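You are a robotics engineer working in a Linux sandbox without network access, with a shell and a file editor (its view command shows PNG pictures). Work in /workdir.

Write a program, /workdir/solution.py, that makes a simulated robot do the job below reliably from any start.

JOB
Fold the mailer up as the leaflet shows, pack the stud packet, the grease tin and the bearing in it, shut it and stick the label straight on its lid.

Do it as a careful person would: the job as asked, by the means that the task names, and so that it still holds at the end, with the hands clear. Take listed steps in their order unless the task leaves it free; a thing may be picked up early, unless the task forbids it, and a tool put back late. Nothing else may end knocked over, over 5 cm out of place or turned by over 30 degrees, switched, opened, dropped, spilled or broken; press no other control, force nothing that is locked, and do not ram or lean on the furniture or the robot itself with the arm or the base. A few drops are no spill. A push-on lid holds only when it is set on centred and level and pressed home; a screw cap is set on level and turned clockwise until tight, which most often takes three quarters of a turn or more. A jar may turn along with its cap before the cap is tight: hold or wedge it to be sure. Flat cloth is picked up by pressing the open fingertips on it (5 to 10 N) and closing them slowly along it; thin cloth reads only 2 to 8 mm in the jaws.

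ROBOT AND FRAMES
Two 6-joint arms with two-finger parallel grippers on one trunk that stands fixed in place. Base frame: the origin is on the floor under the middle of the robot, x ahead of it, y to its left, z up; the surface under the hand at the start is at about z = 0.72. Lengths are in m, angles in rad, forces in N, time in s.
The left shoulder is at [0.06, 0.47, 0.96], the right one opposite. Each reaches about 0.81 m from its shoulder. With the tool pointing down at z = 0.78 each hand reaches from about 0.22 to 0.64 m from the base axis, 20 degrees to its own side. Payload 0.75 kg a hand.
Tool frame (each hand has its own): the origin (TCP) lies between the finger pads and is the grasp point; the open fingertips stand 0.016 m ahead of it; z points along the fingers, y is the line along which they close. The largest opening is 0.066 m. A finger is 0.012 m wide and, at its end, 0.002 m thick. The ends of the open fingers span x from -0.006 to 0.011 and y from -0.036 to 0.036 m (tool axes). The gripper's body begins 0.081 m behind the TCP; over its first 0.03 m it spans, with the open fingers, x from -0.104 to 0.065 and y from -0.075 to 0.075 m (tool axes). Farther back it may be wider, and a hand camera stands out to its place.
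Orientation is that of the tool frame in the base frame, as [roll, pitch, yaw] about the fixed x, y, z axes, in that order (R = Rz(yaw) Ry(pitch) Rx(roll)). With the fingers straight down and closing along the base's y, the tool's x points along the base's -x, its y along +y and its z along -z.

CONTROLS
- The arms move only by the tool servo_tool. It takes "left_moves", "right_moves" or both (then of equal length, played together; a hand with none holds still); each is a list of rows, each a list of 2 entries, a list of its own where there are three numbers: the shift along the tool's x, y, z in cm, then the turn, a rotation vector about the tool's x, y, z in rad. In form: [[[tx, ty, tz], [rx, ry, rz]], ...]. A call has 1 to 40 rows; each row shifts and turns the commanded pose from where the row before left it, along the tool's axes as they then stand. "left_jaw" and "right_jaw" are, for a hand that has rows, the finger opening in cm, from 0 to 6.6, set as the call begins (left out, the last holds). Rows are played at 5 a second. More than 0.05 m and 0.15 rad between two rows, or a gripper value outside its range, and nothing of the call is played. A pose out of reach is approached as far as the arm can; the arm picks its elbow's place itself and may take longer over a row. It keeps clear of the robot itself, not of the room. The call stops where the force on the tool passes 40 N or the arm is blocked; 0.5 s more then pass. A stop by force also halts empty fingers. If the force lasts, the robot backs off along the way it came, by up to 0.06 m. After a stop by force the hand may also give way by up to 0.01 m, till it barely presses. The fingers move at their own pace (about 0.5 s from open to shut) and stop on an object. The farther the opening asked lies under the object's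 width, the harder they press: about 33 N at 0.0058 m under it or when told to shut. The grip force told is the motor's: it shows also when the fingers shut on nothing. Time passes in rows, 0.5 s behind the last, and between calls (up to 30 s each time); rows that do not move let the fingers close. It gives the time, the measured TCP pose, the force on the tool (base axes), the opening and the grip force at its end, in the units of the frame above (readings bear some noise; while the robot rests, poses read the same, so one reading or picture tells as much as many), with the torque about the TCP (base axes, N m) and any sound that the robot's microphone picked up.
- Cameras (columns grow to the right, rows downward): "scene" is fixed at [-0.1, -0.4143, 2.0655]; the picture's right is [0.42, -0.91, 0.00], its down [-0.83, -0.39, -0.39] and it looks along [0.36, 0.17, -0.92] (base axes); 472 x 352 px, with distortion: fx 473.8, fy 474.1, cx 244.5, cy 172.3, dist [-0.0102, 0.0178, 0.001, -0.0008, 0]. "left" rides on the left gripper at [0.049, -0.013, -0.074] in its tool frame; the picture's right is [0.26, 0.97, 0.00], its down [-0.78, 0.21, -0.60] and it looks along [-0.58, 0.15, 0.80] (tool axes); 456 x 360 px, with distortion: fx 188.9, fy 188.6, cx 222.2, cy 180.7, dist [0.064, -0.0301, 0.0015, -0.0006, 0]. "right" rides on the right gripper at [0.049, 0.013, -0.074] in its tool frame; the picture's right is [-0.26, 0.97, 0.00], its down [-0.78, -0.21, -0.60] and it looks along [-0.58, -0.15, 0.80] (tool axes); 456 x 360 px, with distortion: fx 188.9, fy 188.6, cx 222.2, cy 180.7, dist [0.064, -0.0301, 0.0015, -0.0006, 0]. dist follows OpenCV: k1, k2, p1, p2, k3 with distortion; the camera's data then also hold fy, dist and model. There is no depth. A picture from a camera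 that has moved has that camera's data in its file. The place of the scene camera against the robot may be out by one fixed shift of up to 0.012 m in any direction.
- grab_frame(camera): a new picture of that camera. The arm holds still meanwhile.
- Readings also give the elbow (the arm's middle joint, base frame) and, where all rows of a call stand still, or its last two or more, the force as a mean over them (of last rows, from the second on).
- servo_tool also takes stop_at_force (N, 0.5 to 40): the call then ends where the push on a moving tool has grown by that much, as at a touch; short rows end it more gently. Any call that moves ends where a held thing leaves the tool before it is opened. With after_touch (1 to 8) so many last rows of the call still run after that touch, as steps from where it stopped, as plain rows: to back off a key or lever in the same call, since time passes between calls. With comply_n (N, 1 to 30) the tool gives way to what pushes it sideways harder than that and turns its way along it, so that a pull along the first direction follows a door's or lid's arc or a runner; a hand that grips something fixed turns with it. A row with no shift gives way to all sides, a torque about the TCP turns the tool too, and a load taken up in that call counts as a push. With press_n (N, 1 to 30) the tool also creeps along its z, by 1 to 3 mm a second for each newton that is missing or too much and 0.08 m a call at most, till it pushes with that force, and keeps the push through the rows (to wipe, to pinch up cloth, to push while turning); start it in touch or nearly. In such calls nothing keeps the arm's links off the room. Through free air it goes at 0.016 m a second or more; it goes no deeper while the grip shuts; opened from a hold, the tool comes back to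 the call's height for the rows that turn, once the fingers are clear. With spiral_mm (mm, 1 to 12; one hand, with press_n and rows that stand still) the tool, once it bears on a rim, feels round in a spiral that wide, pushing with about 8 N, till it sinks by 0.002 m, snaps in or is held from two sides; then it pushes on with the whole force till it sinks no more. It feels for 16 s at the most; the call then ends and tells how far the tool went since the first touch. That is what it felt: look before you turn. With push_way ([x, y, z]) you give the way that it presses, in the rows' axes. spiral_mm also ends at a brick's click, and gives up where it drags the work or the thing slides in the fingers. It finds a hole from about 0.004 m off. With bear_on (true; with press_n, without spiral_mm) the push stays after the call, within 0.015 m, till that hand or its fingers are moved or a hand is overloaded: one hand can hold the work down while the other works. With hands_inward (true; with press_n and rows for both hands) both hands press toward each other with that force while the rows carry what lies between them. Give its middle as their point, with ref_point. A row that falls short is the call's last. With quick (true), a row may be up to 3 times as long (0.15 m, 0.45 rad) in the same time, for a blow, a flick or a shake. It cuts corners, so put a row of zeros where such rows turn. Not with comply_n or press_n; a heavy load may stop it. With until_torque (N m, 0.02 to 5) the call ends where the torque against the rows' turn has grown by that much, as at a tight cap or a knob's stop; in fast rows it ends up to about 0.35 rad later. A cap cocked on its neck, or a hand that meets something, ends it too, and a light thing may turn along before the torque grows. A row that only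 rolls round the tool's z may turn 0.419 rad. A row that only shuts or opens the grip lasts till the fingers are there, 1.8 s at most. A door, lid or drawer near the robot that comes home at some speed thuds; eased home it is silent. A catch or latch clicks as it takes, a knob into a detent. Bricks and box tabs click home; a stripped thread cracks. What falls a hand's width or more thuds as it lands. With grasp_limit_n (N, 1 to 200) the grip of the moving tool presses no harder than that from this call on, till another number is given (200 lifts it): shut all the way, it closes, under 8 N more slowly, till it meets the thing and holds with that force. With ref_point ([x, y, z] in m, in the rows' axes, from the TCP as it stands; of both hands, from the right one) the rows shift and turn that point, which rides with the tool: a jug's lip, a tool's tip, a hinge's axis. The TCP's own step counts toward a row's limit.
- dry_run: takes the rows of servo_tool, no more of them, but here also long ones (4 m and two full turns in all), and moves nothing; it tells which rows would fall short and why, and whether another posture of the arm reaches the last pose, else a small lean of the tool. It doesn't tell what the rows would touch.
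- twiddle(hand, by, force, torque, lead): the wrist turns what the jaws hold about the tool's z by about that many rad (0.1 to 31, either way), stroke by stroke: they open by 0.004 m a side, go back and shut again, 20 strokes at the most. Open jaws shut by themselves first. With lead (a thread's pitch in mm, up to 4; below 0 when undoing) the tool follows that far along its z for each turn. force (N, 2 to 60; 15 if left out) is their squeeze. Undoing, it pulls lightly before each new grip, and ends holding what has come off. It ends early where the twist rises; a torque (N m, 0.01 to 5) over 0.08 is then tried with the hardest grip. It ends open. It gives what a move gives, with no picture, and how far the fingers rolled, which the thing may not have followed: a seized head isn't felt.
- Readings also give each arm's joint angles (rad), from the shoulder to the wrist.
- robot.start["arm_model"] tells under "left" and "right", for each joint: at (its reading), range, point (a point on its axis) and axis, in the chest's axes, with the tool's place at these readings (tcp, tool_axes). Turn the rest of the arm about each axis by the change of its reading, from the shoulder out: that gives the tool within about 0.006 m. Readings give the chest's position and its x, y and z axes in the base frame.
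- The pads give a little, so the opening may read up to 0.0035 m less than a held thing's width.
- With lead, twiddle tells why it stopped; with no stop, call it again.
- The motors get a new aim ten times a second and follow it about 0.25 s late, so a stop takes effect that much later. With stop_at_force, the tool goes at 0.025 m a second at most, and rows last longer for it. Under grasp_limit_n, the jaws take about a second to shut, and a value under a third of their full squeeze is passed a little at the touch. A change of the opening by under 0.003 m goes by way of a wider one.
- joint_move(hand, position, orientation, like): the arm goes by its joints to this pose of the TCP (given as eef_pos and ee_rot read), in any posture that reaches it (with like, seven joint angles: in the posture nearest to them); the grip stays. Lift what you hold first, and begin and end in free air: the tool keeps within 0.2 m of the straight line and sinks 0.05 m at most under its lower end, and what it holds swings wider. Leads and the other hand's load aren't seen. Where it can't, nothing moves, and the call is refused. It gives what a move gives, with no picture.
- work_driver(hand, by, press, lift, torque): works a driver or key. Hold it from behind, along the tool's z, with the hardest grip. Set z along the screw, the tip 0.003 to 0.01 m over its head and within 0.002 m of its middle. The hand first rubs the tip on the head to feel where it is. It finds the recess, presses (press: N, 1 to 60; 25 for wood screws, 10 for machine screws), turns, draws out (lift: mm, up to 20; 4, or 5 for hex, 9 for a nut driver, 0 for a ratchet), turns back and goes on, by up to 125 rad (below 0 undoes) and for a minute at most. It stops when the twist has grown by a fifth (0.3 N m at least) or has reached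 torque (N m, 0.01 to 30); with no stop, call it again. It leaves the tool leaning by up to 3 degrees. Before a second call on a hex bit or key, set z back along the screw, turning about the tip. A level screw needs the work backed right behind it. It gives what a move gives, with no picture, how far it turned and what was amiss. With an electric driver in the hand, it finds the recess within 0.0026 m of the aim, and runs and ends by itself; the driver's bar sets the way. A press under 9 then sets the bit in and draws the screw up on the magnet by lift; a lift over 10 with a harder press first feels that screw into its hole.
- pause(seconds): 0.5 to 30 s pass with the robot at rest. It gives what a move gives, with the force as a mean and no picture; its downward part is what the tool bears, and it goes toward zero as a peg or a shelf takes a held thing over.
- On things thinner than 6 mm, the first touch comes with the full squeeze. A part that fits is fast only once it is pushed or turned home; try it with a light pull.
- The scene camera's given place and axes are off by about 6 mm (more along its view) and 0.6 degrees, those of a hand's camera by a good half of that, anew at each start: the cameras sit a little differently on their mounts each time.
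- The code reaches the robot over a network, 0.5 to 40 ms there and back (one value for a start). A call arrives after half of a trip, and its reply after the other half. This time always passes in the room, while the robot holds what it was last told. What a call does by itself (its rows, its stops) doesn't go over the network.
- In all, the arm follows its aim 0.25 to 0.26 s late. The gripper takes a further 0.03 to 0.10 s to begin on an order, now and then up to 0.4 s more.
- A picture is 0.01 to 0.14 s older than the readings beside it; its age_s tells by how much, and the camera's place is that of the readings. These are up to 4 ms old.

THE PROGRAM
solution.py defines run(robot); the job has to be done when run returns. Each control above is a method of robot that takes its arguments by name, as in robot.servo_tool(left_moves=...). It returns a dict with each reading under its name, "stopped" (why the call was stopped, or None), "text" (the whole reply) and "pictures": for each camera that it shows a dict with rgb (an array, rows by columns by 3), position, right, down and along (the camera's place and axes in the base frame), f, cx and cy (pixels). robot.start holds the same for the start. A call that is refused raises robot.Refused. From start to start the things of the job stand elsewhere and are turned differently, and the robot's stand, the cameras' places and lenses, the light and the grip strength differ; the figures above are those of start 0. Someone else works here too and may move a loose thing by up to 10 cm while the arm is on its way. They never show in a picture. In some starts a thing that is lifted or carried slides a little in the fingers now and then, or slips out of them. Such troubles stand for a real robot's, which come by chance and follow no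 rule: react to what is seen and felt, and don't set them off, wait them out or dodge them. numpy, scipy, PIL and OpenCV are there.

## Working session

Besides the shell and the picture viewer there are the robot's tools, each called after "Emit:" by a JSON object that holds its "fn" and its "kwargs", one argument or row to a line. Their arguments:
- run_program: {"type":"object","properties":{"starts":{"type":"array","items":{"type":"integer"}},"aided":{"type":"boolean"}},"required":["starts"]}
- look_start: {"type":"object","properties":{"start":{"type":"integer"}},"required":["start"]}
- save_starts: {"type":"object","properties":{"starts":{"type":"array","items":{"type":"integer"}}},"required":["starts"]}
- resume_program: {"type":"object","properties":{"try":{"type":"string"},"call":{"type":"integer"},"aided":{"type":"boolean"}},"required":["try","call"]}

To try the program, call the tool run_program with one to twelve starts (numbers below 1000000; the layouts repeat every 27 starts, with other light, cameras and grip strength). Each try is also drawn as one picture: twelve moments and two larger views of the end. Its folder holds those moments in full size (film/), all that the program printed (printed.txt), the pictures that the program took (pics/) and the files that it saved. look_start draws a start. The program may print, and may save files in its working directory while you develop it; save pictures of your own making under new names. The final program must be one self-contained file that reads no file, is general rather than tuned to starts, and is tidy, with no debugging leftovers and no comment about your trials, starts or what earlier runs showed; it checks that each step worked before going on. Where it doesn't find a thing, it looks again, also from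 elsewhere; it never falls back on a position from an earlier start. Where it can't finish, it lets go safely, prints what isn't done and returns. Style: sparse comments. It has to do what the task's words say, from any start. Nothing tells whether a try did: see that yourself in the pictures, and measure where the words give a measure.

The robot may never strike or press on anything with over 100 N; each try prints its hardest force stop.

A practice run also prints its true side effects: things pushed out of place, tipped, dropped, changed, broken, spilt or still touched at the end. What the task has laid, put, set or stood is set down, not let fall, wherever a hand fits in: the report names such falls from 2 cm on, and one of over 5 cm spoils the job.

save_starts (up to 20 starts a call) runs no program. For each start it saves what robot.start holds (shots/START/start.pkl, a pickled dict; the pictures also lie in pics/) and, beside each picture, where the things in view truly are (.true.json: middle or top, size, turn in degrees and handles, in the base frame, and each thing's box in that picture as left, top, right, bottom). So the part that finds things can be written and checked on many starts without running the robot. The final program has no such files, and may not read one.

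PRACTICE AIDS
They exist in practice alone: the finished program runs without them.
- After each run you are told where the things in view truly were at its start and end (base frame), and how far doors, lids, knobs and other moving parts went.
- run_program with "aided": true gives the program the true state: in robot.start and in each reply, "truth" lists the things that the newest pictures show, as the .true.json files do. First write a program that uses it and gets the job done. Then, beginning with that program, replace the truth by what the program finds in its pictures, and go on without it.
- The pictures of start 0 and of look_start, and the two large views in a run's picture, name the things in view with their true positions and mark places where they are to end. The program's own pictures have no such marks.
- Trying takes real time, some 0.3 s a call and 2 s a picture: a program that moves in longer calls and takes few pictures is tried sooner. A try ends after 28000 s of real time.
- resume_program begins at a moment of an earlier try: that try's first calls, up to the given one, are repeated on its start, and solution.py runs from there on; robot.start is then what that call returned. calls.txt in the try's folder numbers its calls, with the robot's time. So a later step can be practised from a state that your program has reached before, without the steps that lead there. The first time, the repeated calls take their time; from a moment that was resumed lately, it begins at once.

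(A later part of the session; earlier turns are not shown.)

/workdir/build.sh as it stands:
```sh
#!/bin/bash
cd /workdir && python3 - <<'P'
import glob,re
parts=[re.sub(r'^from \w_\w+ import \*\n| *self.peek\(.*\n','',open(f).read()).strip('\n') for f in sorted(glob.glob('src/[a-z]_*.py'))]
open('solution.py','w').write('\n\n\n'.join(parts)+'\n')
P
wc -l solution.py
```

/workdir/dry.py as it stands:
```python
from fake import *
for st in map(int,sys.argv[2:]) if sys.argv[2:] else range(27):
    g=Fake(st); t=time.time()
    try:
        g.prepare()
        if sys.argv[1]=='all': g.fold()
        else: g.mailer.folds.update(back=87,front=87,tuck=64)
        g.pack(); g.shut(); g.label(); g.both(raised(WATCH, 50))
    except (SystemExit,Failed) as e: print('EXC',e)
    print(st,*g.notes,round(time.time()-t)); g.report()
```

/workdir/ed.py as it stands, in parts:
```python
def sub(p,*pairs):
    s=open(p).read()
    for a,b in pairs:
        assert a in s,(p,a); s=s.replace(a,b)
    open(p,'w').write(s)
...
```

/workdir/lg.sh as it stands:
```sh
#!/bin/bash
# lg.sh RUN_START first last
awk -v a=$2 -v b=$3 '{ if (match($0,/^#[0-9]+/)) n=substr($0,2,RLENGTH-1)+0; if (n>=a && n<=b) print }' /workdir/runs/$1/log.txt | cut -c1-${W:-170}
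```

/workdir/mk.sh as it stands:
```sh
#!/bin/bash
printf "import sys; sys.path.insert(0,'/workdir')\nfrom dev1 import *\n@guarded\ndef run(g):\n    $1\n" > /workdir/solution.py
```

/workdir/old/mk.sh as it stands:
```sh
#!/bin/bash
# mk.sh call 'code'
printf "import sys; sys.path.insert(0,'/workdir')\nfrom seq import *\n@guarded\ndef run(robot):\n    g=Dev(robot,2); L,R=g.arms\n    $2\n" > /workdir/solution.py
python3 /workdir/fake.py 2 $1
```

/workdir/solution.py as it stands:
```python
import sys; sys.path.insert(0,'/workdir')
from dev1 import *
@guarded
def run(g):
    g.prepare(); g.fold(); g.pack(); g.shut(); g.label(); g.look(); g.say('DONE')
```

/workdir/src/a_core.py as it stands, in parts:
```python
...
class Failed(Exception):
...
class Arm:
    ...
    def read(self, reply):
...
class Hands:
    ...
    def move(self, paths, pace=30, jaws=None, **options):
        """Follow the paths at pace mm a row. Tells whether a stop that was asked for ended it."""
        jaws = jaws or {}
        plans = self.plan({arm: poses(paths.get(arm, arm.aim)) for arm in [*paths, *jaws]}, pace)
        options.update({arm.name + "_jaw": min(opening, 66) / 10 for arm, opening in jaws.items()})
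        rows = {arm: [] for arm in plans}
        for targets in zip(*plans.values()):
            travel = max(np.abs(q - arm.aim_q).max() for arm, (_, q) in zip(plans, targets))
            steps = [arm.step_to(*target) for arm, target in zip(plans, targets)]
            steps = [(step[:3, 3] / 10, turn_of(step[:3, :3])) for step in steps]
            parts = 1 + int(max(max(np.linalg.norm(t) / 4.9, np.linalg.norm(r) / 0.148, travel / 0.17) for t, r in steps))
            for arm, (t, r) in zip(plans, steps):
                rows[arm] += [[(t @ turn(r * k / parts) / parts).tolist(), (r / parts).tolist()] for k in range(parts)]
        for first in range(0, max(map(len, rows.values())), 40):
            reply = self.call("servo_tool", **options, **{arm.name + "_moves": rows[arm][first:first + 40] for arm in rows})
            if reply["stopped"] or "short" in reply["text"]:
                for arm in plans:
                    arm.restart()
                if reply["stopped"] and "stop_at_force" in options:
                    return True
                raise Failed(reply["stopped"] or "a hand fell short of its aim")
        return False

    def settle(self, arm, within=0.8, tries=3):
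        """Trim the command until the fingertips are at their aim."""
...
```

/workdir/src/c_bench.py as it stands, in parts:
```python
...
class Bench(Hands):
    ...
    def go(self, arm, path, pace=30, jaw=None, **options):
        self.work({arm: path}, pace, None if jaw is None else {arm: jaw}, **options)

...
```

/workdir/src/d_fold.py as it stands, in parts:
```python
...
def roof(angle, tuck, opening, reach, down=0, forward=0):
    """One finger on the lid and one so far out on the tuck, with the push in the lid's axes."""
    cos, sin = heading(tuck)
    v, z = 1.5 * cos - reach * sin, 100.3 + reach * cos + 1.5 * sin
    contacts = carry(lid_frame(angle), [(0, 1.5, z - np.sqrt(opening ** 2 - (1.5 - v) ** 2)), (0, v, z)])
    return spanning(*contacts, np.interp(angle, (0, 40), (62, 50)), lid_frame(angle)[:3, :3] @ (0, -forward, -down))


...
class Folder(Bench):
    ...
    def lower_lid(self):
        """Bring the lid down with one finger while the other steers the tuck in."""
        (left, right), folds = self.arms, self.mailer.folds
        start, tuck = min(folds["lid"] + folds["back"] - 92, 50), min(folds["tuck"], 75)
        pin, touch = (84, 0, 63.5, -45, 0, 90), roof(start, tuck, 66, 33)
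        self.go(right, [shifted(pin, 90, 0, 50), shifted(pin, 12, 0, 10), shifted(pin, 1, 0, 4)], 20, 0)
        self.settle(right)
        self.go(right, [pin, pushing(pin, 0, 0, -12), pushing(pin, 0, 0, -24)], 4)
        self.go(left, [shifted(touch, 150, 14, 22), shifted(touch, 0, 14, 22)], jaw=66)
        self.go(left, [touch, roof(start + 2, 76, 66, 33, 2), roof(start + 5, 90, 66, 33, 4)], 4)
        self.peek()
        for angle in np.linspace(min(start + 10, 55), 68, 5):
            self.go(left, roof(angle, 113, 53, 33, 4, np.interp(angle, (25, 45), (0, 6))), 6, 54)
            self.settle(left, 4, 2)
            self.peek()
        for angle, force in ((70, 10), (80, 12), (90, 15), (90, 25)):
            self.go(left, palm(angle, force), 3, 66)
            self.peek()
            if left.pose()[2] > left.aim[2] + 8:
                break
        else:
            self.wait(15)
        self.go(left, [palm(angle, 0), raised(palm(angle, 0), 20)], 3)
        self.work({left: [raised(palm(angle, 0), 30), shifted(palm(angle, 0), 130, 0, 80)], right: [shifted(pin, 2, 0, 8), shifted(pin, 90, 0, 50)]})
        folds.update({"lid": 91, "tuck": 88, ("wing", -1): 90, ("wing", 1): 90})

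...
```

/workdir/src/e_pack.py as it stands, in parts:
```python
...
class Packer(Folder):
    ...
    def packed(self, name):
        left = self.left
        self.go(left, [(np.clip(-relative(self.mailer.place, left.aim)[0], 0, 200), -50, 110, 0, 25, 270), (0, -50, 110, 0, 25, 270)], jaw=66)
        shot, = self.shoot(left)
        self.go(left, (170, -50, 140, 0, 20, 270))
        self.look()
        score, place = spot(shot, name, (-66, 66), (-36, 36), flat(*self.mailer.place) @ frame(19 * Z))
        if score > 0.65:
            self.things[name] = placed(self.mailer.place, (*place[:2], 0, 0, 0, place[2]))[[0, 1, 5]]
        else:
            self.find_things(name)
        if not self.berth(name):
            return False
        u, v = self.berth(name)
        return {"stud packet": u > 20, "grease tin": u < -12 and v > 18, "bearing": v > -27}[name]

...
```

```bash
cd /workdir && ./lg.sh 090_start39 583 588; ./lg.sh 090_start52 583 588; grep -n "class Failed" -B3 -A5 src/a_core.py; grep -n "def restart" -A8 src/a_core.py; cat ed.py; grep "^look#5" runs/090_start{38,39,52}/out.txt | cut -c1-120; sed -n 90,140p dev1.py
```

```text
#583 L(8 -13 90) e(-2 0 -3) F(3 4 3) o54 M(0 1 0) l=57 
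#585 L(8 -16 78) e(-2 0 -4) F(-1 1 6) o54 M(0 1 0) l=69 
#586 L(8 -16 78) e(-2 -1 -4) F(-2 -2 1) o54 M(0 1 0) tf=113 
#587 L(8 -16 78) e(-1 -1 -3) F(-1 -2 2) o54 M(0 1 0) 
  !#587 stopped in row 1 (left hand): the held thing left the tool; the commanded pose is now the measured one
RECOVER#587 Failed('stopped in row 1 (left hand): the held thing left the tool; the commanded pose is now the measured one') ['lower_lid:458', 'settle:330']
#588 L(7 -18 75) e(1 0 2) F(-2 -1 -2) M(-1 1 0) l=65 tf=104 
#584 L(8 -13 90) e(1 -1 -1) F(5 3 2) o54 M(1 0 1) l=57 tf=112 
#586 L(8 -16 78) e(0 -2 -3) F(1 0 4) o55 M(1 0 1) l=70 tf=110 
#587 L(8 -16 78) e(0 0 -2) F(1 1 2) o55 M(1 -1 1) l=68 tf=113 
  !#587 stopped in row 1 (left hand): the held thing left the tool; the commanded pose is now the measured one
RECOVER#587 Failed('stopped in row 1 (left hand): the held thing left the tool; the commanded pose is now the measured one') ['lower_lid:458', 'settle:330']
#588 L(8 -17 76) e(2 -1 2) F(1 -1 -1) M(2 2 0) fw=86 l=63 tf=102 st(368 77 11 -4) 
29-HAND = np.array([[(-24, 0, -120), (18, 75, -97)], [(0, 0, -110), (63, 23, -84)], [(-110, 0, -146), (0, 22, -94)], [(-30, 0, -240), (30, 35, -120)]])
30-
31-
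32:class Failed(Exception):
33-    pass
34-
35-
36-def turn(vector):
37-    return cv2.Rodrigues(np.asarray(vector, float))[0]
231:    def restart(self):
232-        """Take the measured pose as the commanded one."""
233-        self.command = self.reading
234-        self.aim_q = self.q
235-        self.way = np.zeros(6)
236-        self.trim = np.zeros(6)
237-        self.aim = self.pose()
238-
239-    def pose(self):
def sub(p,*pairs):
    s=open(p).read()
    for a,b in pairs:
        assert a in s,(p,a); s=s.replace(a,b)
    open(p,'w').write(s)
def cut(p,a,b,new):
    s=open(p).read(); i=s.index(a); j=s.index(b,i+1) if b else len(s); open(p,'w').write(s[:i]+new+s[j:])
runs/090_start38/out.txt:look#530 t953 (0.82) (387 54 -92) e(0 0 0)
runs/090_start38/out.txt:look#556 t996 (0.78) (387 54 -92) e(1 0 0)
runs/090_start38/out.txt:look#568 t1019 (0.96) (386 55 -92) e(0 0 0) bw 92? l 18? tf 64?
runs/090_start39/out.txt:look#501 t912 (0.81) (385 56 -90) e(-1 -1 0) tf 67?
runs/090_start39/out.txt:look#528 t959 (0.84) (388 55 -91) e(0 0 0)
runs/090_start39/out.txt:look#554 t1002 (0.77) (388 54 -91) e(0 0 0)
runs/090_start39/out.txt:look#566 t1025 (0.96) (387 54 -91) e(-1 0 0) bw 91? l 19? tf 63?
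runs/090_start52/out.txt:look#500 t917 (0.83) (372 53 -88) e(0 0 0)
runs/090_start52/out.txt:look#527 t965 (0.86) (373 48 -89) e(0 0 0)
runs/090_start52/out.txt:look#553 t1010 (0.83) (372 48 -89) e(0 0 0)
runs/090_start52/out.txt:look#565 t1033 (0.96) (367 49 -89) e(0 1 -1) bw 92? l 18? tf 65?
        return n[:2]+f(relative(s.true('mailer'),np.r_[s.true(n)[:2],t['centre'][2]*1000-720,0,0,t['yaw']])[[0,1,2,5]])+(f"t{t['tilt']}" if t['tilt'] else '') if t else ''
    def packed(s,n):
        r=super().packed(n); s.say('  packed',n,r,*[s.rel(k) for k in WIDTHS]); return r
    def label_on(s,p):
        r=super().label_on(p); s.dump('label',1,p,s.mailer); s.say(f'label#{s.robot.n}',r,s.rel('label'),s.robot.T.get('label',{}).get('foot_top_z','')); return r
    def park(s,n):
        super().park(n); s.say(f'  parked#{s.robot.n}',n,f(s.things[n])); s.save('park')
    def recover(s):
        e=sys.exc_info()[1]; s.say(f'RECOVER#{s.robot.n}',repr(e)[:150],[x.name+':'+str(x.lineno) for x in traceback.extract_tb(e.__traceback__) if x.name not in ('go','work','move','achieve','<lambda>')] if e else ''); super().recover()
SH=[]; Mailer.fixed=frozenset()
def _spy(cls,name,fn):
    old=getattr(cls,name)
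    def new(*a,**k): r=old(*a,**k); fn(r); return r
    setattr(cls,name,new)
_spy(Mailer,'fit',SH.append)
import c_bench; SC=[]; _spy(c_bench,'spot',lambda r:SC.append(r[0]))
def guarded(fn):
    def run(robot):
        g=Dev(robot)
        try: fn(g)
        except Exception as e: g.say('EXC',repr(e),[(x.name,x.lineno) for x in traceback.extract_tb(e.__traceback__)][1:])
    return run
```

```bash
cd /workdir && python3 - <<'P'
from ed import *
sub('src/a_core.py',('''class Failed(Exception):
    pass
''','''class Failed(Exception):
    pass


class Slipped(Failed):
    pass
'''),('''                raise Failed(reply["stopped"] or "a hand fell short of its aim")
''','''                reason = reply["stopped"] or "a hand fell short of its aim"
                raise Slipped(reason) if "left the tool" in reason else Failed(reason)
'''))
sub('src/d_fold.py',('''            self.go(left, roof(angle, 113, 53, 33, 4, np.interp(angle, (25, 45), (0, 6))), 6, 54)
            self.settle(left, 4, 2)
''','''            with suppress(Slipped):  # The tuck leaves the fingers as it enters the mailer.
                self.go(left, roof(angle, 113, 53, 33, 4, np.interp(angle, (25, 45), (0, 6))), 6, 54)
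                self.settle(left, 4, 2)
'''))
sub('src/e_pack.py',('"stud packet": u > 20,','"stud packet": u > 20 and v > -9,'))
P
./mk.sh "g.load('090_start37',483); g.packed('stud packet'); g.say(g.berth('stud packet')); g.pack(); g.shut(); g.say('DONE')"
```

```text
(no output)
```

Emit:
{"fn": "resume_program", "kwargs": {
  "try": "090_start37",
  "call": 483,
  "aided": true
}}

```text
start 37: the program ran to its end; ended at 1137 s after 140 calls; force stops 0; side effects: none; picture: runs/091_start37/film.png
truly, at the start (base frame, m): mailer middle [0.312, -0.095, 0.721], turned -87.0 degrees; stud packet middle [0.451, 0.245, 0.728], turned -46.0 degrees; mailer inside top [0.316, -0.095, 0.723], turned -87.0 degrees; grease tin middle [0.33, 0.248, 0.728], turned 109.0 degrees; bearing middle [0.421, 0.145, 0.728], turned 69.0 degrees; label middle [0.326, -0.479, 0.795], turned -84.0 degrees; mailer right back ear middle [0.398, -0.199, 0.721], turned to 0.0 degrees (shut 90.0, open 0.0); mailer back wall middle [0.394, -0.091, 0.721], turned to -0.0 degrees (shut 90.0, open 0.0); mailer right outer wall middle [0.318, -0.214, 0.721], turned to -0.0 degrees (shut 90.0, open 0.0); mailer right lid wing middle [0.479, -0.187, 0.721], turned to 0.0 degrees (shut 90.0, open 0.0); mailer lid middle [0.475, -0.087, 0.721], turned to -0.0 degrees (shut 90.0, open 0.0); mailer right wall top middle [0.32, -0.248, 0.721], turned to -0.0 degrees (shut 90.0, open 0.0); mailer right inner wall middle [0.321, -0.281, 0.721], turned to -0.0 degrees (shut 90.0, open 0.0); mailer right front ear middle [0.237, -0.207, 0.721], turned to -0.0 degrees (shut 90.0, open 0.0); mailer left back ear middle [0.387, 0.016, 0.721], turned to 0.0 degrees (shut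 90.0, open 0.0); mailer front wall middle [0.231, -0.099, 0.721], turned to 0.0 degrees (shut 90.0, open 0.0)
truly, at the end (base frame, m): label middle [0.326, -0.479, 0.795], turned -84.0 degrees; mailer right wall top middle [0.345, -0.051, 0.783], turned to 88.8 degrees (shut 90.0, open 0.0); mailer left wall top middle [0.338, 0.12, 0.783], turned to 88.5 degrees (shut 90.0, open 0.0); mailer right outer wall middle [0.346, -0.054, 0.752], turned to 89.5 degrees (shut 90.0, open 0.0); mailer left outer wall middle [0.338, 0.123, 0.752], turned to 89.5 degrees (shut 90.0, open 0.0); mailer right inner wall middle [0.345, -0.047, 0.753], turned to 90.5 degrees (shut 90.0, open 0.0); mailer right lid wing middle [0.346, -0.041, 0.758], turned to 93.3 degrees (shut 90.0, open 0.0); mailer left inner wall middle [0.338, 0.116, 0.753], turned to 90.8 degrees (shut 90.0, open 0.0); mailer left lid wing middle [0.34, 0.11, 0.758], turned to 94.9 degrees (shut 90.0, open 0.0); mailer lid middle [0.342, 0.035, 0.78], turned to 91.4 degrees (shut 90.0, open 0.0); mailer back wall middle [0.393, 0.037, 0.752], turned to 91.3 degrees (shut 90.0, open 0.0); mailer front wall middle [0.29, 0.032, 0.752], turned to 89.2 degrees (shut 90.0, open 0.0); spacer bush middle [0.358, 0.5, 0.731], turned -90.0 degrees; punch plate middle [0.258, 0.51, 0.746], turned -90.0 degrees; label feeder middle [0.371, -0.474, 0.757], turned -84.0 degrees; spacer bush middle [0.358, 0.57, 0.731], turned -90.0 degrees
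truly, parts that move: mailer right back ear turns from 90 (shut) to 0 (open) degrees: 0 at the start, -4.7 to 156 on the way, 89.5 at the end; mailer back wall turns from 90 (shut) to 0 (open) degrees: -0 at the start, -0 to 91.3 on the way, 91.3 at the end; mailer right outer wall turns from 90 (shut) to 0 (open) degrees: -0 at the start, -3.6 to 90.4 on the way, 89.5 at the end; mailer right lid wing turns from 90 (shut) to 0 (open) degrees: 0 at the start, -3.1 to 172 on the way, 93.3 at the end; mailer lid turns from 90 (shut) to 0 (open) degrees: -0 at the start, -2.8 to 91.4 on the way, 91.4 at the end; mailer right wall top turns from 90 (shut) to 0 (open) degrees: -0 at the start, -0.6 to 98 on the way, 88.8 at the end; mailer right inner wall turns from 90 (shut) to 0 (open) degrees: -0 at the start, -0 to 107.1 on the way, 90.5 at the end; mailer right front ear turns from 90 (shut) to 0 (open) degrees: -0 at the start, -11.9 to 172 on the way, 89.4 at the end
```

```bash
cd /workdir && cut -c1-200 runs/091_start37/out.txt; ./mk.sh "g.load('090_start38',568); g.achieve('x', g.lower_lid, lambda: g.look('lid','tuck',views=[FROM_LOW]) and g.mailer.folds['lid']>85, 1); g.say('DONE')"
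```

```text
look#491 t901 (0.83) (397 47 -89) e(0 -1 0)
  packed stud packet False st(-33 -14 11 269) gr(-207 193 8 205) be(-270 195 8 164)
(np.float64(34.50000000000001), np.float64(-15.0))
look#505 t928 (0.82) (397 43 -89) e(-1 -1 0)
  packed stud packet True st(-29 -1 11 -91) gr(-210 192 8 205) be(-273 194 8 164)
look#532 t976 (0.83) (401 40 -89) e(-1 -1 0)
  packed grease tin True st(-29 0 11 -91) gr(28 29 11 169) be(-276 190 8 164)
look#558 t1019 (0.81) (401 40 -89) e(0 -1 0) llw 95/87
  packed bearing True st(-30 0 11 269) gr(28 29 11 169) be(22 -20 11 131)
look#570 t1044 (0.96) (400 40 -89) e(-1 -1 0) bw 92? l 18? tf 63? llw 95/87
look#609 t1104 (0.96) (400 36 -90) e(-1 -2 0) l 88? tf 90?
look#623 t1137 (0.98) (344 34 -88) e(-1 -1 0) l 89? tf 85?
DONE
```

Emit:
{"fn": "resume_program", "kwargs": {
  "try": "090_start38",
  "call": 568,
  "aided": true
}}

```text
start 38: the program ran to its end; ended at 1061 s after 36 calls; force stops 0; side effects: none; picture: runs/092_start38/film.png
truly, at the start (base frame, m): mailer middle [0.298, -0.155, 0.721], turned -79.0 degrees; stud packet middle [0.469, 0.091, 0.728], turned -17.0 degrees; mailer inside top [0.302, -0.154, 0.723], turned -79.0 degrees; grease tin middle [0.242, 0.089, 0.728], turned 3.0 degrees; bearing middle [0.426, 0.19, 0.728], turned -135.0 degrees; label middle [0.31, -0.472, 0.795], turned -117.0 degrees; mailer right back ear middle [0.397, -0.245, 0.721], turned to 0.0 degrees (shut 90.0, open 0.0); mailer right outer wall middle [0.32, -0.272, 0.721], turned to -0.0 degrees (shut 90.0, open 0.0); mailer right wall top middle [0.326, -0.305, 0.721], turned to -0.0 degrees (shut 90.0, open 0.0); mailer right inner wall middle [0.332, -0.337, 0.721], turned to -0.0 degrees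 (shut 90.0, open 0.0); mailer right lid wing middle [0.476, -0.222, 0.721], turned to 0.0 degrees (shut 90.0, open 0.0); mailer back wall middle [0.379, -0.139, 0.721], turned to -0.0 degrees (shut 90.0, open 0.0); mailer right front ear middle [0.239, -0.275, 0.721], turned to -0.0 degrees (shut 90.0, open 0.0); mailer lid middle [0.457, -0.124, 0.721], turned to -0.0 degrees (shut 90.0, open 0.0); mailer left inner wall middle [0.263, 0.028, 0.721], turned to -0.0 degrees (shut 90.0, open 0.0); mailer left wall top middle [0.269, -0.004, 0.721], turned to -0.0 degrees (shut 90.0, open 0.0)
truly, at the end (base frame, m): mailer middle [0.383, 0.058, 0.721], turned -91.0 degrees; label middle [0.31, -0.472, 0.795], turned -117.0 degrees; mailer right wall top middle [0.382, -0.027, 0.783], turned to 89.0 degrees (shut 90.0, open 0.0); mailer left wall top middle [0.385, 0.143, 0.783], turned to 88.6 degrees (shut 90.0, open 0.0); mailer right lid wing middle [0.377, -0.018, 0.784], turned to 93.4 degrees (shut 90.0, open 0.0); mailer left lid wing middle [0.38, 0.133, 0.784], turned to 94.9 degrees (shut 90.0, open 0.0); mailer right outer wall middle [0.381, -0.031, 0.752], turned to 89.5 degrees (shut 90.0, open 0.0); mailer left outer wall middle [0.385, 0.146, 0.752], turned to 89.5 degrees (shut 90.0, open 0.0); mailer left inner wall middle [0.385, 0.139, 0.753], turned to 90.7 degrees (shut 90.0, open 0.0); mailer lid middle [0.388, 0.058, 0.804], turned to 63.2 degrees (shut 90.0, open 0.0); mailer tuck flap middle [0.338, 0.059, 0.799], turned to 104.4 degrees (shut 90.0, open 0.0); mailer front wall middle [0.331, 0.059, 0.752], turned to 88.0 degrees (shut 90.0, open 0.0); spacer bush middle [0.358, 0.5, 0.731], turned -90.0 degrees; punch plate middle [0.258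, 0.51, 0.746], turned -90.0 degrees; spacer bush middle [0.358, 0.57, 0.731], turned -90.0 degrees; label feeder middle [0.35, -0.493, 0.757], turned -117.0 degrees
truly, parts that move: mailer right back ear turns from 90 (shut) to 0 (open) degrees: 0 at the start, -4.4 to 159.3 on the way, 89.5 at the end; mailer right outer wall turns from 90 (shut) to 0 (open) degrees: -0 at the start, -1.8 to 90.5 on the way, 89.5 at the end; mailer right wall top turns from 90 (shut) to 0 (open) degrees: -0 at the start, -0.9 to 98.1 on the way, 89 at the end; mailer right inner wall turns from 90 (shut) to 0 (open) degrees: -0 at the start, -0 to 109.9 on the way, 90.3 at the end; mailer right lid wing turns from 90 (shut) to 0 (open) degrees: 0 at the start, -8.4 to 172 on the way, 93.4 at the end; mailer back wall turns from 90 (shut) to 0 (open) degrees: -0 at the start, -0 to 91.3 on the way, 90.5 at the end; mailer right front ear turns from 90 (shut) to 0 (open) degrees: -0 at the start, -10.7 to 172 on the way, 89.4 at the end; mailer lid turns from 90 (shut) to 0 (open) degrees: -0 at the start, -2.9 to 68.6 on the way, 63.2 at the end
```

```bash
cd /workdir && cut -c1-200 runs/092_start38/out.txt; ./lg.sh 092_start38 583 610; echo; ./lg.sh 090_start38 594 640 | grep -v adjust; grep -n "^def roof" -A22 src/d_fold.py
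```

```text
look#604 t1061 (0.94) (383 53 -92) e(1 0 -1) l 63? tf 112?
EXC Failed('x') [('run', 5), ('achieve', 183)]
#583 L(8 -7 101) e(-1 1 -1) F(2 3 0) o55 M(-1 -3 2) tf=119 
#585 L(8 -13 90) e(-1 2 0) F(2 3 3) o55 M(-1 -3 2) l=49 
#587 L(8 -16 78) e(-1 2 0) F(-1 -2 9) o55 M(-1 -3 2) l=61 tf=121 
#589 L(8 -21 89) e(-3 8 -1) F(0 0 8) M(-1 -3 2) tf=105 
#591 L(8 -23 81) e(-3 9 3) F(-3 2 16) M(-1 -3 2) l=66 
#593 L(8 -24 73) e(-1 9 10) F(-5 -1 23) M(-1 -3 2) l=69 
#595 L(8 -24 93) e(0 1 0) F(2 3 -3) M(-1 -3 2) l=63 
#596 L(-122 -24 153) e(3 2 2) F(1 4 -2) R(174 0 114) e(-1 -1 2) F(-3 3 -3) M(1 -3 1) liw=91 low=90 
#597 L(-180 0 100) e(0 -1 0) F(0 -3 2) R(180 0 100) e(1 -2 0) F(-1 1 2) M(1 -3 1) 
#598 L(-180 0 100) e(0 0 0) F(1 -3 2) R(180 0 100) e(1 -1 0) F(-1 0 2) M(1 -3 1) 
#601 L(-190 0 150) e(2 -1 3) F(0 0 -3) R(190 0 150) e(-1 -1 1) F(3 -4 0) M(1 -3 1) 
#602 L(-190 0 150) e(2 -1 3) F(-1 0 -3) R(190 0 150) e(-1 -1 1) F(4 -3 0) M(1 -3 1) 
look#604 t1061 (0.94) (383 53 -92) e(1 0 -1) l 63? tf 112?
ck 604 look
EXC Failed('x') [('run', 5), ('achieve', 183)]

#594 M(-18 3 0) 
#595 R(119 0 99) e(-10 11 38) F(-4 3 -2) o14 M(-18 3 0) 
#596 R(119 0 149) e(-6 9 38) F(0 -1 -4) o14 M(-18 3 0) 
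#597 M(-18 3 0) 
#598 L(-180 0 100) e(-1 0 -2) F(1 -3 2) R(180 0 100) e(2 0 -3) F(0 0 2) M(-18 3 0) 
#599 L(-180 0 100) e(-1 1 -2) F(1 -3 2) R(180 0 100) e(2 0 -3) F(-1 1 1) M(-18 3 0) 
#602 L(-190 0 150) e(-1 -1 1) F(-1 0 -2) R(190 0 150) e(0 0 0) F(3 -4 1) M(-18 3 0) 
#603 L(-190 0 150) e(-1 0 1) F(-1 1 -3) R(190 0 150) e(-1 0 0) F(4 -3 0) M(-18 3 0) 
look#605 t1065 (0.96) (390 73 -92) e(1 0 0) l 28? tf 61
ck 605 look
#606 R(85 0 68) e(0 0 0) F(4 -4 1) M(0 -1 0) 
#607 R(84 0 64) e(-1 1 0) F(2 -3 23) M(0 -1 0) 
#608 L(8 16 158) e(1 -1 2) F(-2 -4 2) M(0 -1 0) 
#609 L(8 1 119) e(-1 0 -3) F(2 2 0) M(0 -1 0) l=39 tf=89 
#611 L(8 0 110) e(0 -8 -7) F(1 2 -1) o54 M(0 -1 0) l=53 tf=101 
#612 L(8 0 110) e(2 -4 -3) F(0 1 1) o54 M(0 -1 0) l=50 tf=106 
#613 L(8 0 110) e(2 -2 0) F(-2 -3 -1) o54 M(0 -1 0) l=48 
#615 L(8 -5 103) e(2 -4 -4) F(2 2 -1) o54 M(0 -1 0) l=59 tf=101 
#616 L(8 -5 103) e(2 -5 -3) F(0 -3 -1) o54 M(0 -1 0) tf=99 
#617 L(8 -5 103) e(2 -3 1) F(2 -3 -1) o54 M(0 -1 0) l=56 
#619 L(8 -10 95) e(0 -1 0) F(4 1 -2) o54 M(0 -1 0) l=62 tf=106 
#621 L(8 -14 87) e(-2 -1 -2) F(3 1 0) o54 M(0 -1 0) l=66 
#623 L(8 -16 78) e(-3 3 -1) F(3 0 4) o54 M(0 -1 0) tf=117 
#624 L(8 -16 78) e(-3 3 -1) F(-2 -2 4) o54 M(0 -1 0) 
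#625 L(8 -16 78) e(-3 3 -1) F(-3 -1 6) o54 M(0 -1 0) 
#627 L(8 -21 89) e(-5 4 -4) F(-2 -2 6) M(0 -1 0) l=70 tf=103 
#629 L(8 -23 81) e(-5 -3 -9) F(0 1 5) M(0 -1 0) lwt=88 l=90 tf=90 
#631 L(8 -24 73) e(-2 -3 -3) F(-2 -2 15) M(0 -1 0) l=91 tf=88 
#633 L(8 -24 73) e(-3 -3 -3) F(-2 -3 23) o65 M(0 -1 0) 
#635 M(0 -1 0) fw=88 
#636 L(8 -24 93) e(1 -1 1) F(2 4 -3) M(0 -1 0) riw=84 rwt=95 
#637 L(-122 -24 153) e(0 2 2) F(2 4 -3) R(174 0 114) e(1 3 0) F(-3 4 -2) M(0 -1 0) 
#638 L(-180 0 100) e(-1 1 0) F(0 -4 2) R(180 0 100) e(1 0 -1) F(-1 1 2) M(0 -1 0) liw=91 
#639 L(-180 0 100) e(-1 2 0) F(0 -3 2) R(180 0 100) e(1 0 -2) F(-1 1 1) M(0 -1 0) 
39:def roof(angle, tuck, opening, reach, down=0, forward=0):
40-    """One finger on the lid and one so far out on the tuck, with the push in the lid's axes."""
41-    cos, sin = heading(tuck)
42-    v, z = 1.5 * cos - reach * sin, 100.3 + reach * cos + 1.5 * sin
43-    contacts = carry(lid_frame(angle), [(0, 1.5, z - np.sqrt(opening ** 2 - (1.5 - v) ** 2)), (0, v, z)])
44-    return spanning(*contacts, np.interp(angle, (0, 40), (62, 50)), lid_frame(angle)[:3, :3] @ (0, -forward, -down))
45-
46-
47-def palm(angle, force):
48-    back = carry(lid_frame(angle), (0, 1.5, 45.5))
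49-    return spanning(back, back - 66 * np.r_[0, heading(-10)], 50, (0, 0, -force))
50-
51-
52-class Folder(Bench):
53-    def at_station(self, within):
54-        return np.all(np.abs(self.mailer.place - self.station) < within)
55-
56-    def hold(self, arm, pose, press, jaw=0):
57-        self.go(arm, [raised(pose, 70), raised(pose, 9)], jaw=jaw)
58-        self.go(arm, [pose, pushing(pose, 0, 0, -press / 2), pushing(pose, 0, 0, -press)], 4)
59-
60-    def slide(self):
61-        """Slide the flat blank toward its station under two fingertips, turning it by 40 degrees at most."""
```

```bash
cd /workdir && ./lg.sh 092_start38 569 582; for d in runs/089_* runs/090_*; do echo $d $(grep -c ' l [0-9]' $d/out.txt) $(grep -o ' l [0-9]*' $d/out.txt | tr -d '\n'); done
```

```text
#569 R(85 0 68) e(0 -2 1) F(4 -3 2) M(0 0 0) bw=91 fw=88 l=17 rbe=90 rfe=89 riw=90 rlw=93 row=90 rwt=89 tf=62 st(386 89 11 -4) gr(412 31 11 -10) be(367 37 11 31) 
#570 R(85 0 68) e(-2 -1 -2) F(3 -3 1) M(0 0 0) 
#571 R(85 0 68) e(-1 1 -2) F(-2 2 -2) M(0 0 0) 
#572 R(85 0 68) e(0 1 -1) F(-4 3 -2) M(0 0 0) 
#573 R(84 0 64) e(2 2 -2) F(3 -2 23) M(0 -1 0) 
#574 L(8 31 166) e(3 -1 0) F(-2 -5 1) M(0 -1 0) llw=95 
#575 L(8 13 128) e(0 0 -3) F(2 3 1) M(0 -1 0) l=24 tf=92 
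#577 L(8 11 120) e(1 -2 -1) F(1 3 3) o54 M(0 0 0) l=32 tf=113 
#579 L(8 1 111) e(2 -4 -2) F(3 4 1) o54 M(0 0 0) lwt=89 l=39 
#580 L(8 1 111) e(2 -4 -3) F(3 4 2) o54 M(0 0 0) tf=111 
#581 L(8 1 111) e(2 -4 -1) F(0 -2 1) o54 M(0 0 0) 
runs/089_start28 4 l 4 l l 17 l 88 l 89
runs/089_start30 3 l 19 l 88 l 89
runs/089_start32 3 l 19 l 88 l 88
runs/089_start34 3 l 18 l 88 l 104
runs/089_start43 0
runs/089_start44 3 l 18 l 98 l 88
runs/090_start29 3 l 18 l 88 l 89
runs/090_start31 3 l 19 l 88 l 89
runs/090_start37 6 l 18 l 82 l 82 l 82 l 82 l 82
runs/090_start38 4 l 18 l 28 l 88 l 104
runs/090_start39 4 l 19 l 37 l 90 l 90
runs/090_start40 3 l 18 l 88 l 89
runs/090_start42 3 l 18 l 87 l 89
runs/090_start43 3 l 18 l 88 l 88
runs/090_start46 3 l 17 l 91 l 91
runs/090_start47 3 l 17 l 88 l 89
runs/090_start50 3 l 18 l 88 l 88
runs/090_start52 4 l 18 l 35 l 89 l 89
```

```bash
cd /workdir && ./mk.sh "g.load('092_start38',604); g.achieve('x', g.lower_lid, lambda: g.look('lid','tuck',views=[FROM_LOW]) and g.mailer.folds['lid']>85, 4); g.say('DONE')"
```

```text
(no output)
```

Emit:
{"fn": "resume_program", "kwargs": {
  "try": "092_start38",
  "call": 604,
  "aided": true
}}

```text
start 38: the program ran to its end; ended at 1117 s after 39 calls; force stops 0; side effects: none; picture: runs/093_start38/film.png
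truly, at the start (base frame, m): mailer middle [0.298, -0.155, 0.721], turned -79.0 degrees; stud packet middle [0.469, 0.091, 0.728], turned -17.0 degrees; mailer inside top [0.302, -0.154, 0.723], turned -79.0 degrees; grease tin middle [0.242, 0.089, 0.728], turned 3.0 degrees; bearing middle [0.426, 0.19, 0.728], turned -135.0 degrees; label middle [0.31, -0.472, 0.795], turned -117.0 degrees; mailer right back ear middle [0.397, -0.245, 0.721], turned to 0.0 degrees (shut 90.0, open 0.0); mailer right outer wall middle [0.32, -0.272, 0.721], turned to -0.0 degrees (shut 90.0, open 0.0); mailer right wall top middle [0.326, -0.305, 0.721], turned to -0.0 degrees (shut 90.0, open 0.0); mailer right inner wall middle [0.332, -0.337, 0.721], turned to -0.0 degrees (shut 90.0, open 0.0); mailer right lid wing middle [0.476, -0.222, 0.721], turned to 0.0 degrees (shut 90.0, open 0.0); mailer back wall middle [0.379, -0.139, 0.721], turned to -0.0 degrees (shut 90.0, open 0.0); mailer right front ear middle [0.239, -0.275, 0.721], turned to -0.0 degrees (shut 90.0, open 0.0); mailer lid middle [0.457, -0.124, 0.721], turned to -0.0 degrees (shut 90.0, open 0.0); mailer left inner wall middle [0.263, 0.028, 0.721], turned to -0.0 degrees (shut 90.0, open 0.0); mailer left wall top middle [0.269, -0.004, 0.721], turned to -0.0 degrees (shut 90.0, open 0.0)
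truly, at the end (base frame, m): label middle [0.31, -0.472, 0.795], turned -117.0 degrees; mailer right wall top middle [0.381, -0.027, 0.783], turned to 89.1 degrees (shut 90.0, open 0.0); mailer left wall top middle [0.385, 0.143, 0.783], turned to 88.2 degrees (shut 90.0, open 0.0); mailer right outer wall middle [0.381, -0.031, 0.752], turned to 89.5 degrees (shut 90.0, open 0.0); mailer left outer wall middle [0.386, 0.146, 0.752], turned to 89.5 degrees (shut 90.0, open 0.0); mailer right lid wing middle [0.383, -0.018, 0.758], turned to 93.3 degrees (shut 90.0, open 0.0); mailer right inner wall middle [0.381, -0.024, 0.753], turned to 90.3 degrees (shut 90.0, open 0.0); mailer right front ear middle [0.349, -0.026, 0.753], turned to 89.4 degrees (shut 90.0, open 0.0); mailer left inner wall middle [0.385, 0.139, 0.753], turned to 91.1 degrees (shut 90.0, open 0.0); mailer left lid wing middle [0.386, 0.133, 0.758], turned to 94.8 degrees (shut 90.0, open 0.0); mailer left front ear middle [0.353, 0.144, 0.753], turned to 89.4 degrees (shut 90.0, open 0.0); mailer lid middle [0.384, 0.058, 0.78], turned to 91.4 degrees (shut 90.0, open 0.0); mailer tuck flap middle [0.334, 0.059, 0.751], turned to 88.1 degrees (shut 90.0, open 0.0); mailer back wall middle [0.434, 0.057, 0.752], turned to 91.3 degrees (shut 90.0, open 0.0); mailer front wall middle [0.329, 0.059, 0.751], turned to 83.6 degrees (shut 90.0, open 0.0); spacer bush middle [0.358, 0.5, 0.731], turned -90.0 degrees
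truly, parts that move: mailer right back ear turns from 90 (shut) to 0 (open) degrees: 0 at the start, 0 to 0 on the way, 0 at the end; mailer right outer wall turns from 90 (shut) to 0 (open) degrees: -0 at the start, -0 to 90.4 on the way, 89.5 at the end; mailer right wall top turns from 90 (shut) to 0 (open) degrees: -0 at the start, -0 to 89.1 on the way, 89.1 at the end; mailer right inner wall turns from 90 (shut) to 0 (open) degrees: -0 at the start, -0 to 90.4 on the way, 90.3 at the end; mailer right lid wing turns from 90 (shut) to 0 (open) degrees: 0 at the start, 0 to 93.4 on the way, 93.3 at the end; mailer back wall turns from 90 (shut) to 0 (open) degrees: -0 at the start, -0 to 91.3 on the way, 91.3 at the end; mailer right front ear turns from 90 (shut) to 0 (open) degrees: -0 at the start, -0 to 90.2 on the way, 89.4 at the end; mailer lid turns from 90 (shut) to 0 (open) degrees: -0 at the start, -0 to 91.4 on the way, 91.4 at the end
```

```bash
cd /workdir && ./mk.sh "g.load('090_start52',565); g.achieve('x', g.lower_lid, lambda: g.look('lid','tuck',views=[FROM_LOW]) and g.mailer.folds['lid']>85, 4); g.say('DONE')"
```

```text
(no output)
```

Emit:
{"fn": "resume_program", "kwargs": {
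  "try": "090_start52",
  "call": 565,
  "aided": true
}}

```text
start 52: the program ran to its end; ended at 1092 s after 38 calls; force stops 0; side effects: none; picture: runs/094_start52/film.png
truly, at the start (base frame, m): mailer middle [0.341, -0.088, 0.721], turned -121.0 degrees; stud packet middle [0.311, 0.148, 0.728], turned -71.0 degrees; mailer inside top [0.344, -0.09, 0.723], turned -121.0 degrees; grease tin middle [0.562, 0.012, 0.728], turned 122.0 degrees; bearing middle [0.427, 0.239, 0.728], turned -169.0 degrees; label middle [0.389, -0.446, 0.795], turned -71.0 degrees; mailer left inner wall middle [0.437, 0.071, 0.721], turned to -0.0 degrees (shut 90.0, open 0.0); mailer left wall top middle [0.42, 0.043, 0.721], turned to -0.0 degrees (shut 90.0, open 0.0); mailer left front ear middle [0.327, 0.046, 0.721], turned to -0.0 degrees (shut 90.0, open 0.0); mailer left outer wall middle [0.402, 0.014, 0.721], turned to -0.0 degrees (shut 90.0, open 0.0); mailer left back ear middle [0.465, -0.038, 0.721], turned to 0.0 degrees (shut 90.0, open 0.0); mailer front wall middle [0.271, -0.046, 0.721], turned to 0.0 degrees (shut 90.0, open 0.0); mailer right back ear middle [0.354, -0.222, 0.721], turned to 0.0 degrees (shut 90.0, open 0.0); mailer right outer wall middle [0.279, -0.19, 0.721], turned to -0.0 degrees (shut 90.0, open 0.0); mailer right lid wing middle [0.428, -0.257, 0.721], turned to 0.0 degrees (shut 90.0, open 0.0); mailer right wall top middle [0.262, -0.219, 0.721], turned to -0.0 degrees (shut 90.0, open 0.0)
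truly, at the end (base frame, m): label middle [0.389, -0.446, 0.795], turned -71.0 degrees; mailer right wall top middle [0.372, -0.035, 0.782], turned to 94.3 degrees (shut 90.0, open 0.0); mailer left wall top middle [0.366, 0.136, 0.782], turned to 91.0 degrees (shut 90.0, open 0.0); mailer right outer wall middle [0.372, -0.038, 0.752], turned to 89.6 degrees (shut 90.0, open 0.0); mailer left outer wall middle [0.366, 0.139, 0.752], turned to 89.5 degrees (shut 90.0, open 0.0); mailer right lid wing middle [0.373, -0.025, 0.758], turned to 94.5 degrees (shut 90.0, open 0.0); mailer right inner wall middle [0.372, -0.031, 0.752], turned to 85.0 degrees (shut 90.0, open 0.0); mailer left lid wing middle [0.368, 0.126, 0.758], turned to 93.4 degrees (shut 90.0, open 0.0); mailer left inner wall middle [0.366, 0.132, 0.753], turned to 88.3 degrees (shut 90.0, open 0.0); mailer lid middle [0.369, 0.051, 0.78], turned to 91.4 degrees (shut 90.0, open 0.0); mailer tuck flap middle [0.32, 0.049, 0.751], turned to 88.1 degrees (shut 90.0, open 0.0); mailer front wall middle [0.316, 0.049, 0.752], turned to 86.5 degrees (shut 90.0, open 0.0); mailer back wall middle [0.42, 0.052, 0.752], turned to 91.3 degrees (shut 90.0, open 0.0); spacer bush middle [0.358, 0.5, 0.731], turned -90.0 degrees; label feeder middle [0.432, -0.431, 0.757], turned -71.0 degrees; punch plate middle [0.258, 0.51, 0.746], turned -90.0 degrees
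truly, parts that move: mailer left inner wall turns from 90 (shut) to 0 (open) degrees: -0 at the start, -0 to 109.6 on the way, 88.3 at the end; mailer left wall top turns from 90 (shut) to 0 (open) degrees: -0 at the start, -0.9 to 95.3 on the way, 91 at the end; mailer left front ear turns from 90 (shut) to 0 (open) degrees: -0 at the start, -6.5 to 172 on the way, 89.4 at the end; mailer left outer wall turns from 90 (shut) to 0 (open) degrees: -0 at the start, -0.1 to 90.5 on the way, 89.5 at the end; mailer left back ear turns from 90 (shut) to 0 (open) degrees: 0 at the start, -4 to 164.5 on the way, 89.5 at the end; mailer front wall turns from 90 (shut) to 0 (open) degrees: 0 at the start, 0 to 138 on the way, 86.5 at the end; mailer right back ear turns from 90 (shut) to 0 (open) degrees: 0 at the start, -4 to 159.8 on the way, 89.5 at the end; mailer right outer wall turns from 90 (shut) to 0 (open) degrees: -0 at the start, -5.7 to 90.4 on the way, 89.6 at the end
```

```bash
cd /workdir && cut -c1-200 runs/094_start52/out.txt; ./lg.sh 094_start52 582 598
```

```text
look#603 t1092 (0.97) (367 49 -89) e(0 0 -1) l 88? tf 89? rwt 94/88 riw 85
DONE
#583 L(8 -16 78) e(0 -1 -3) F(1 0 6) o55 M(1 0 1) l=68 tf=112 
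#585 L(8 -21 89) e(-4 -1 -8) F(-2 -2 6) M(1 0 1) l=79 tf=98 
#587 L(8 -23 81) e(-3 -6 -10) F(0 -1 8) M(1 0 1) l=91 tf=88 
#589 L(8 -24 73) e(0 -5 -2) F(-2 -2 18) M(1 0 1) 
#591 L(8 -24 73) e(0 -6 -3) F(-1 1 24) M(1 0 1) 
#593 M(0 0 1) 
#594 L(8 -24 93) e(2 -5 -1) F(2 2 -3) M(0 0 1) 
#595 L(-122 -24 153) e(5 0 1) F(2 3 -2) R(174 0 114) e(-2 3 -2) F(-4 4 -3) M(0 0 1) lfe=89 low=90 
#596 L(-180 0 100) e(1 -2 1) F(0 -1 3) R(180 0 100) e(-1 0 -2) F(-1 1 1) M(0 0 1) liw=88 
#597 L(-180 0 100) e(2 -2 1) F(0 -3 2) R(180 0 100) e(-1 0 -2) F(-1 1 1) M(0 0 1) 
```

```bash
cd /workdir && ./build.sh && python3 -c "import ast;ast.parse(open('solution.py').read())" && python3 -m pyflakes solution.py 2>/dev/null; timeout 500 python3 dry.py no 10 | tail -3; grep -n "peek\|open(\|truth" solution.py
```

```text
1727 solution.py
('shut/square_up', 'left') (137 124 101 33 64 -6 76 4 50 184 19)
('shut/square_up', 'right') (17 209 221 22 52 -12 101 4 50 61 30)
time 413.2 calls 167 pics 48
```

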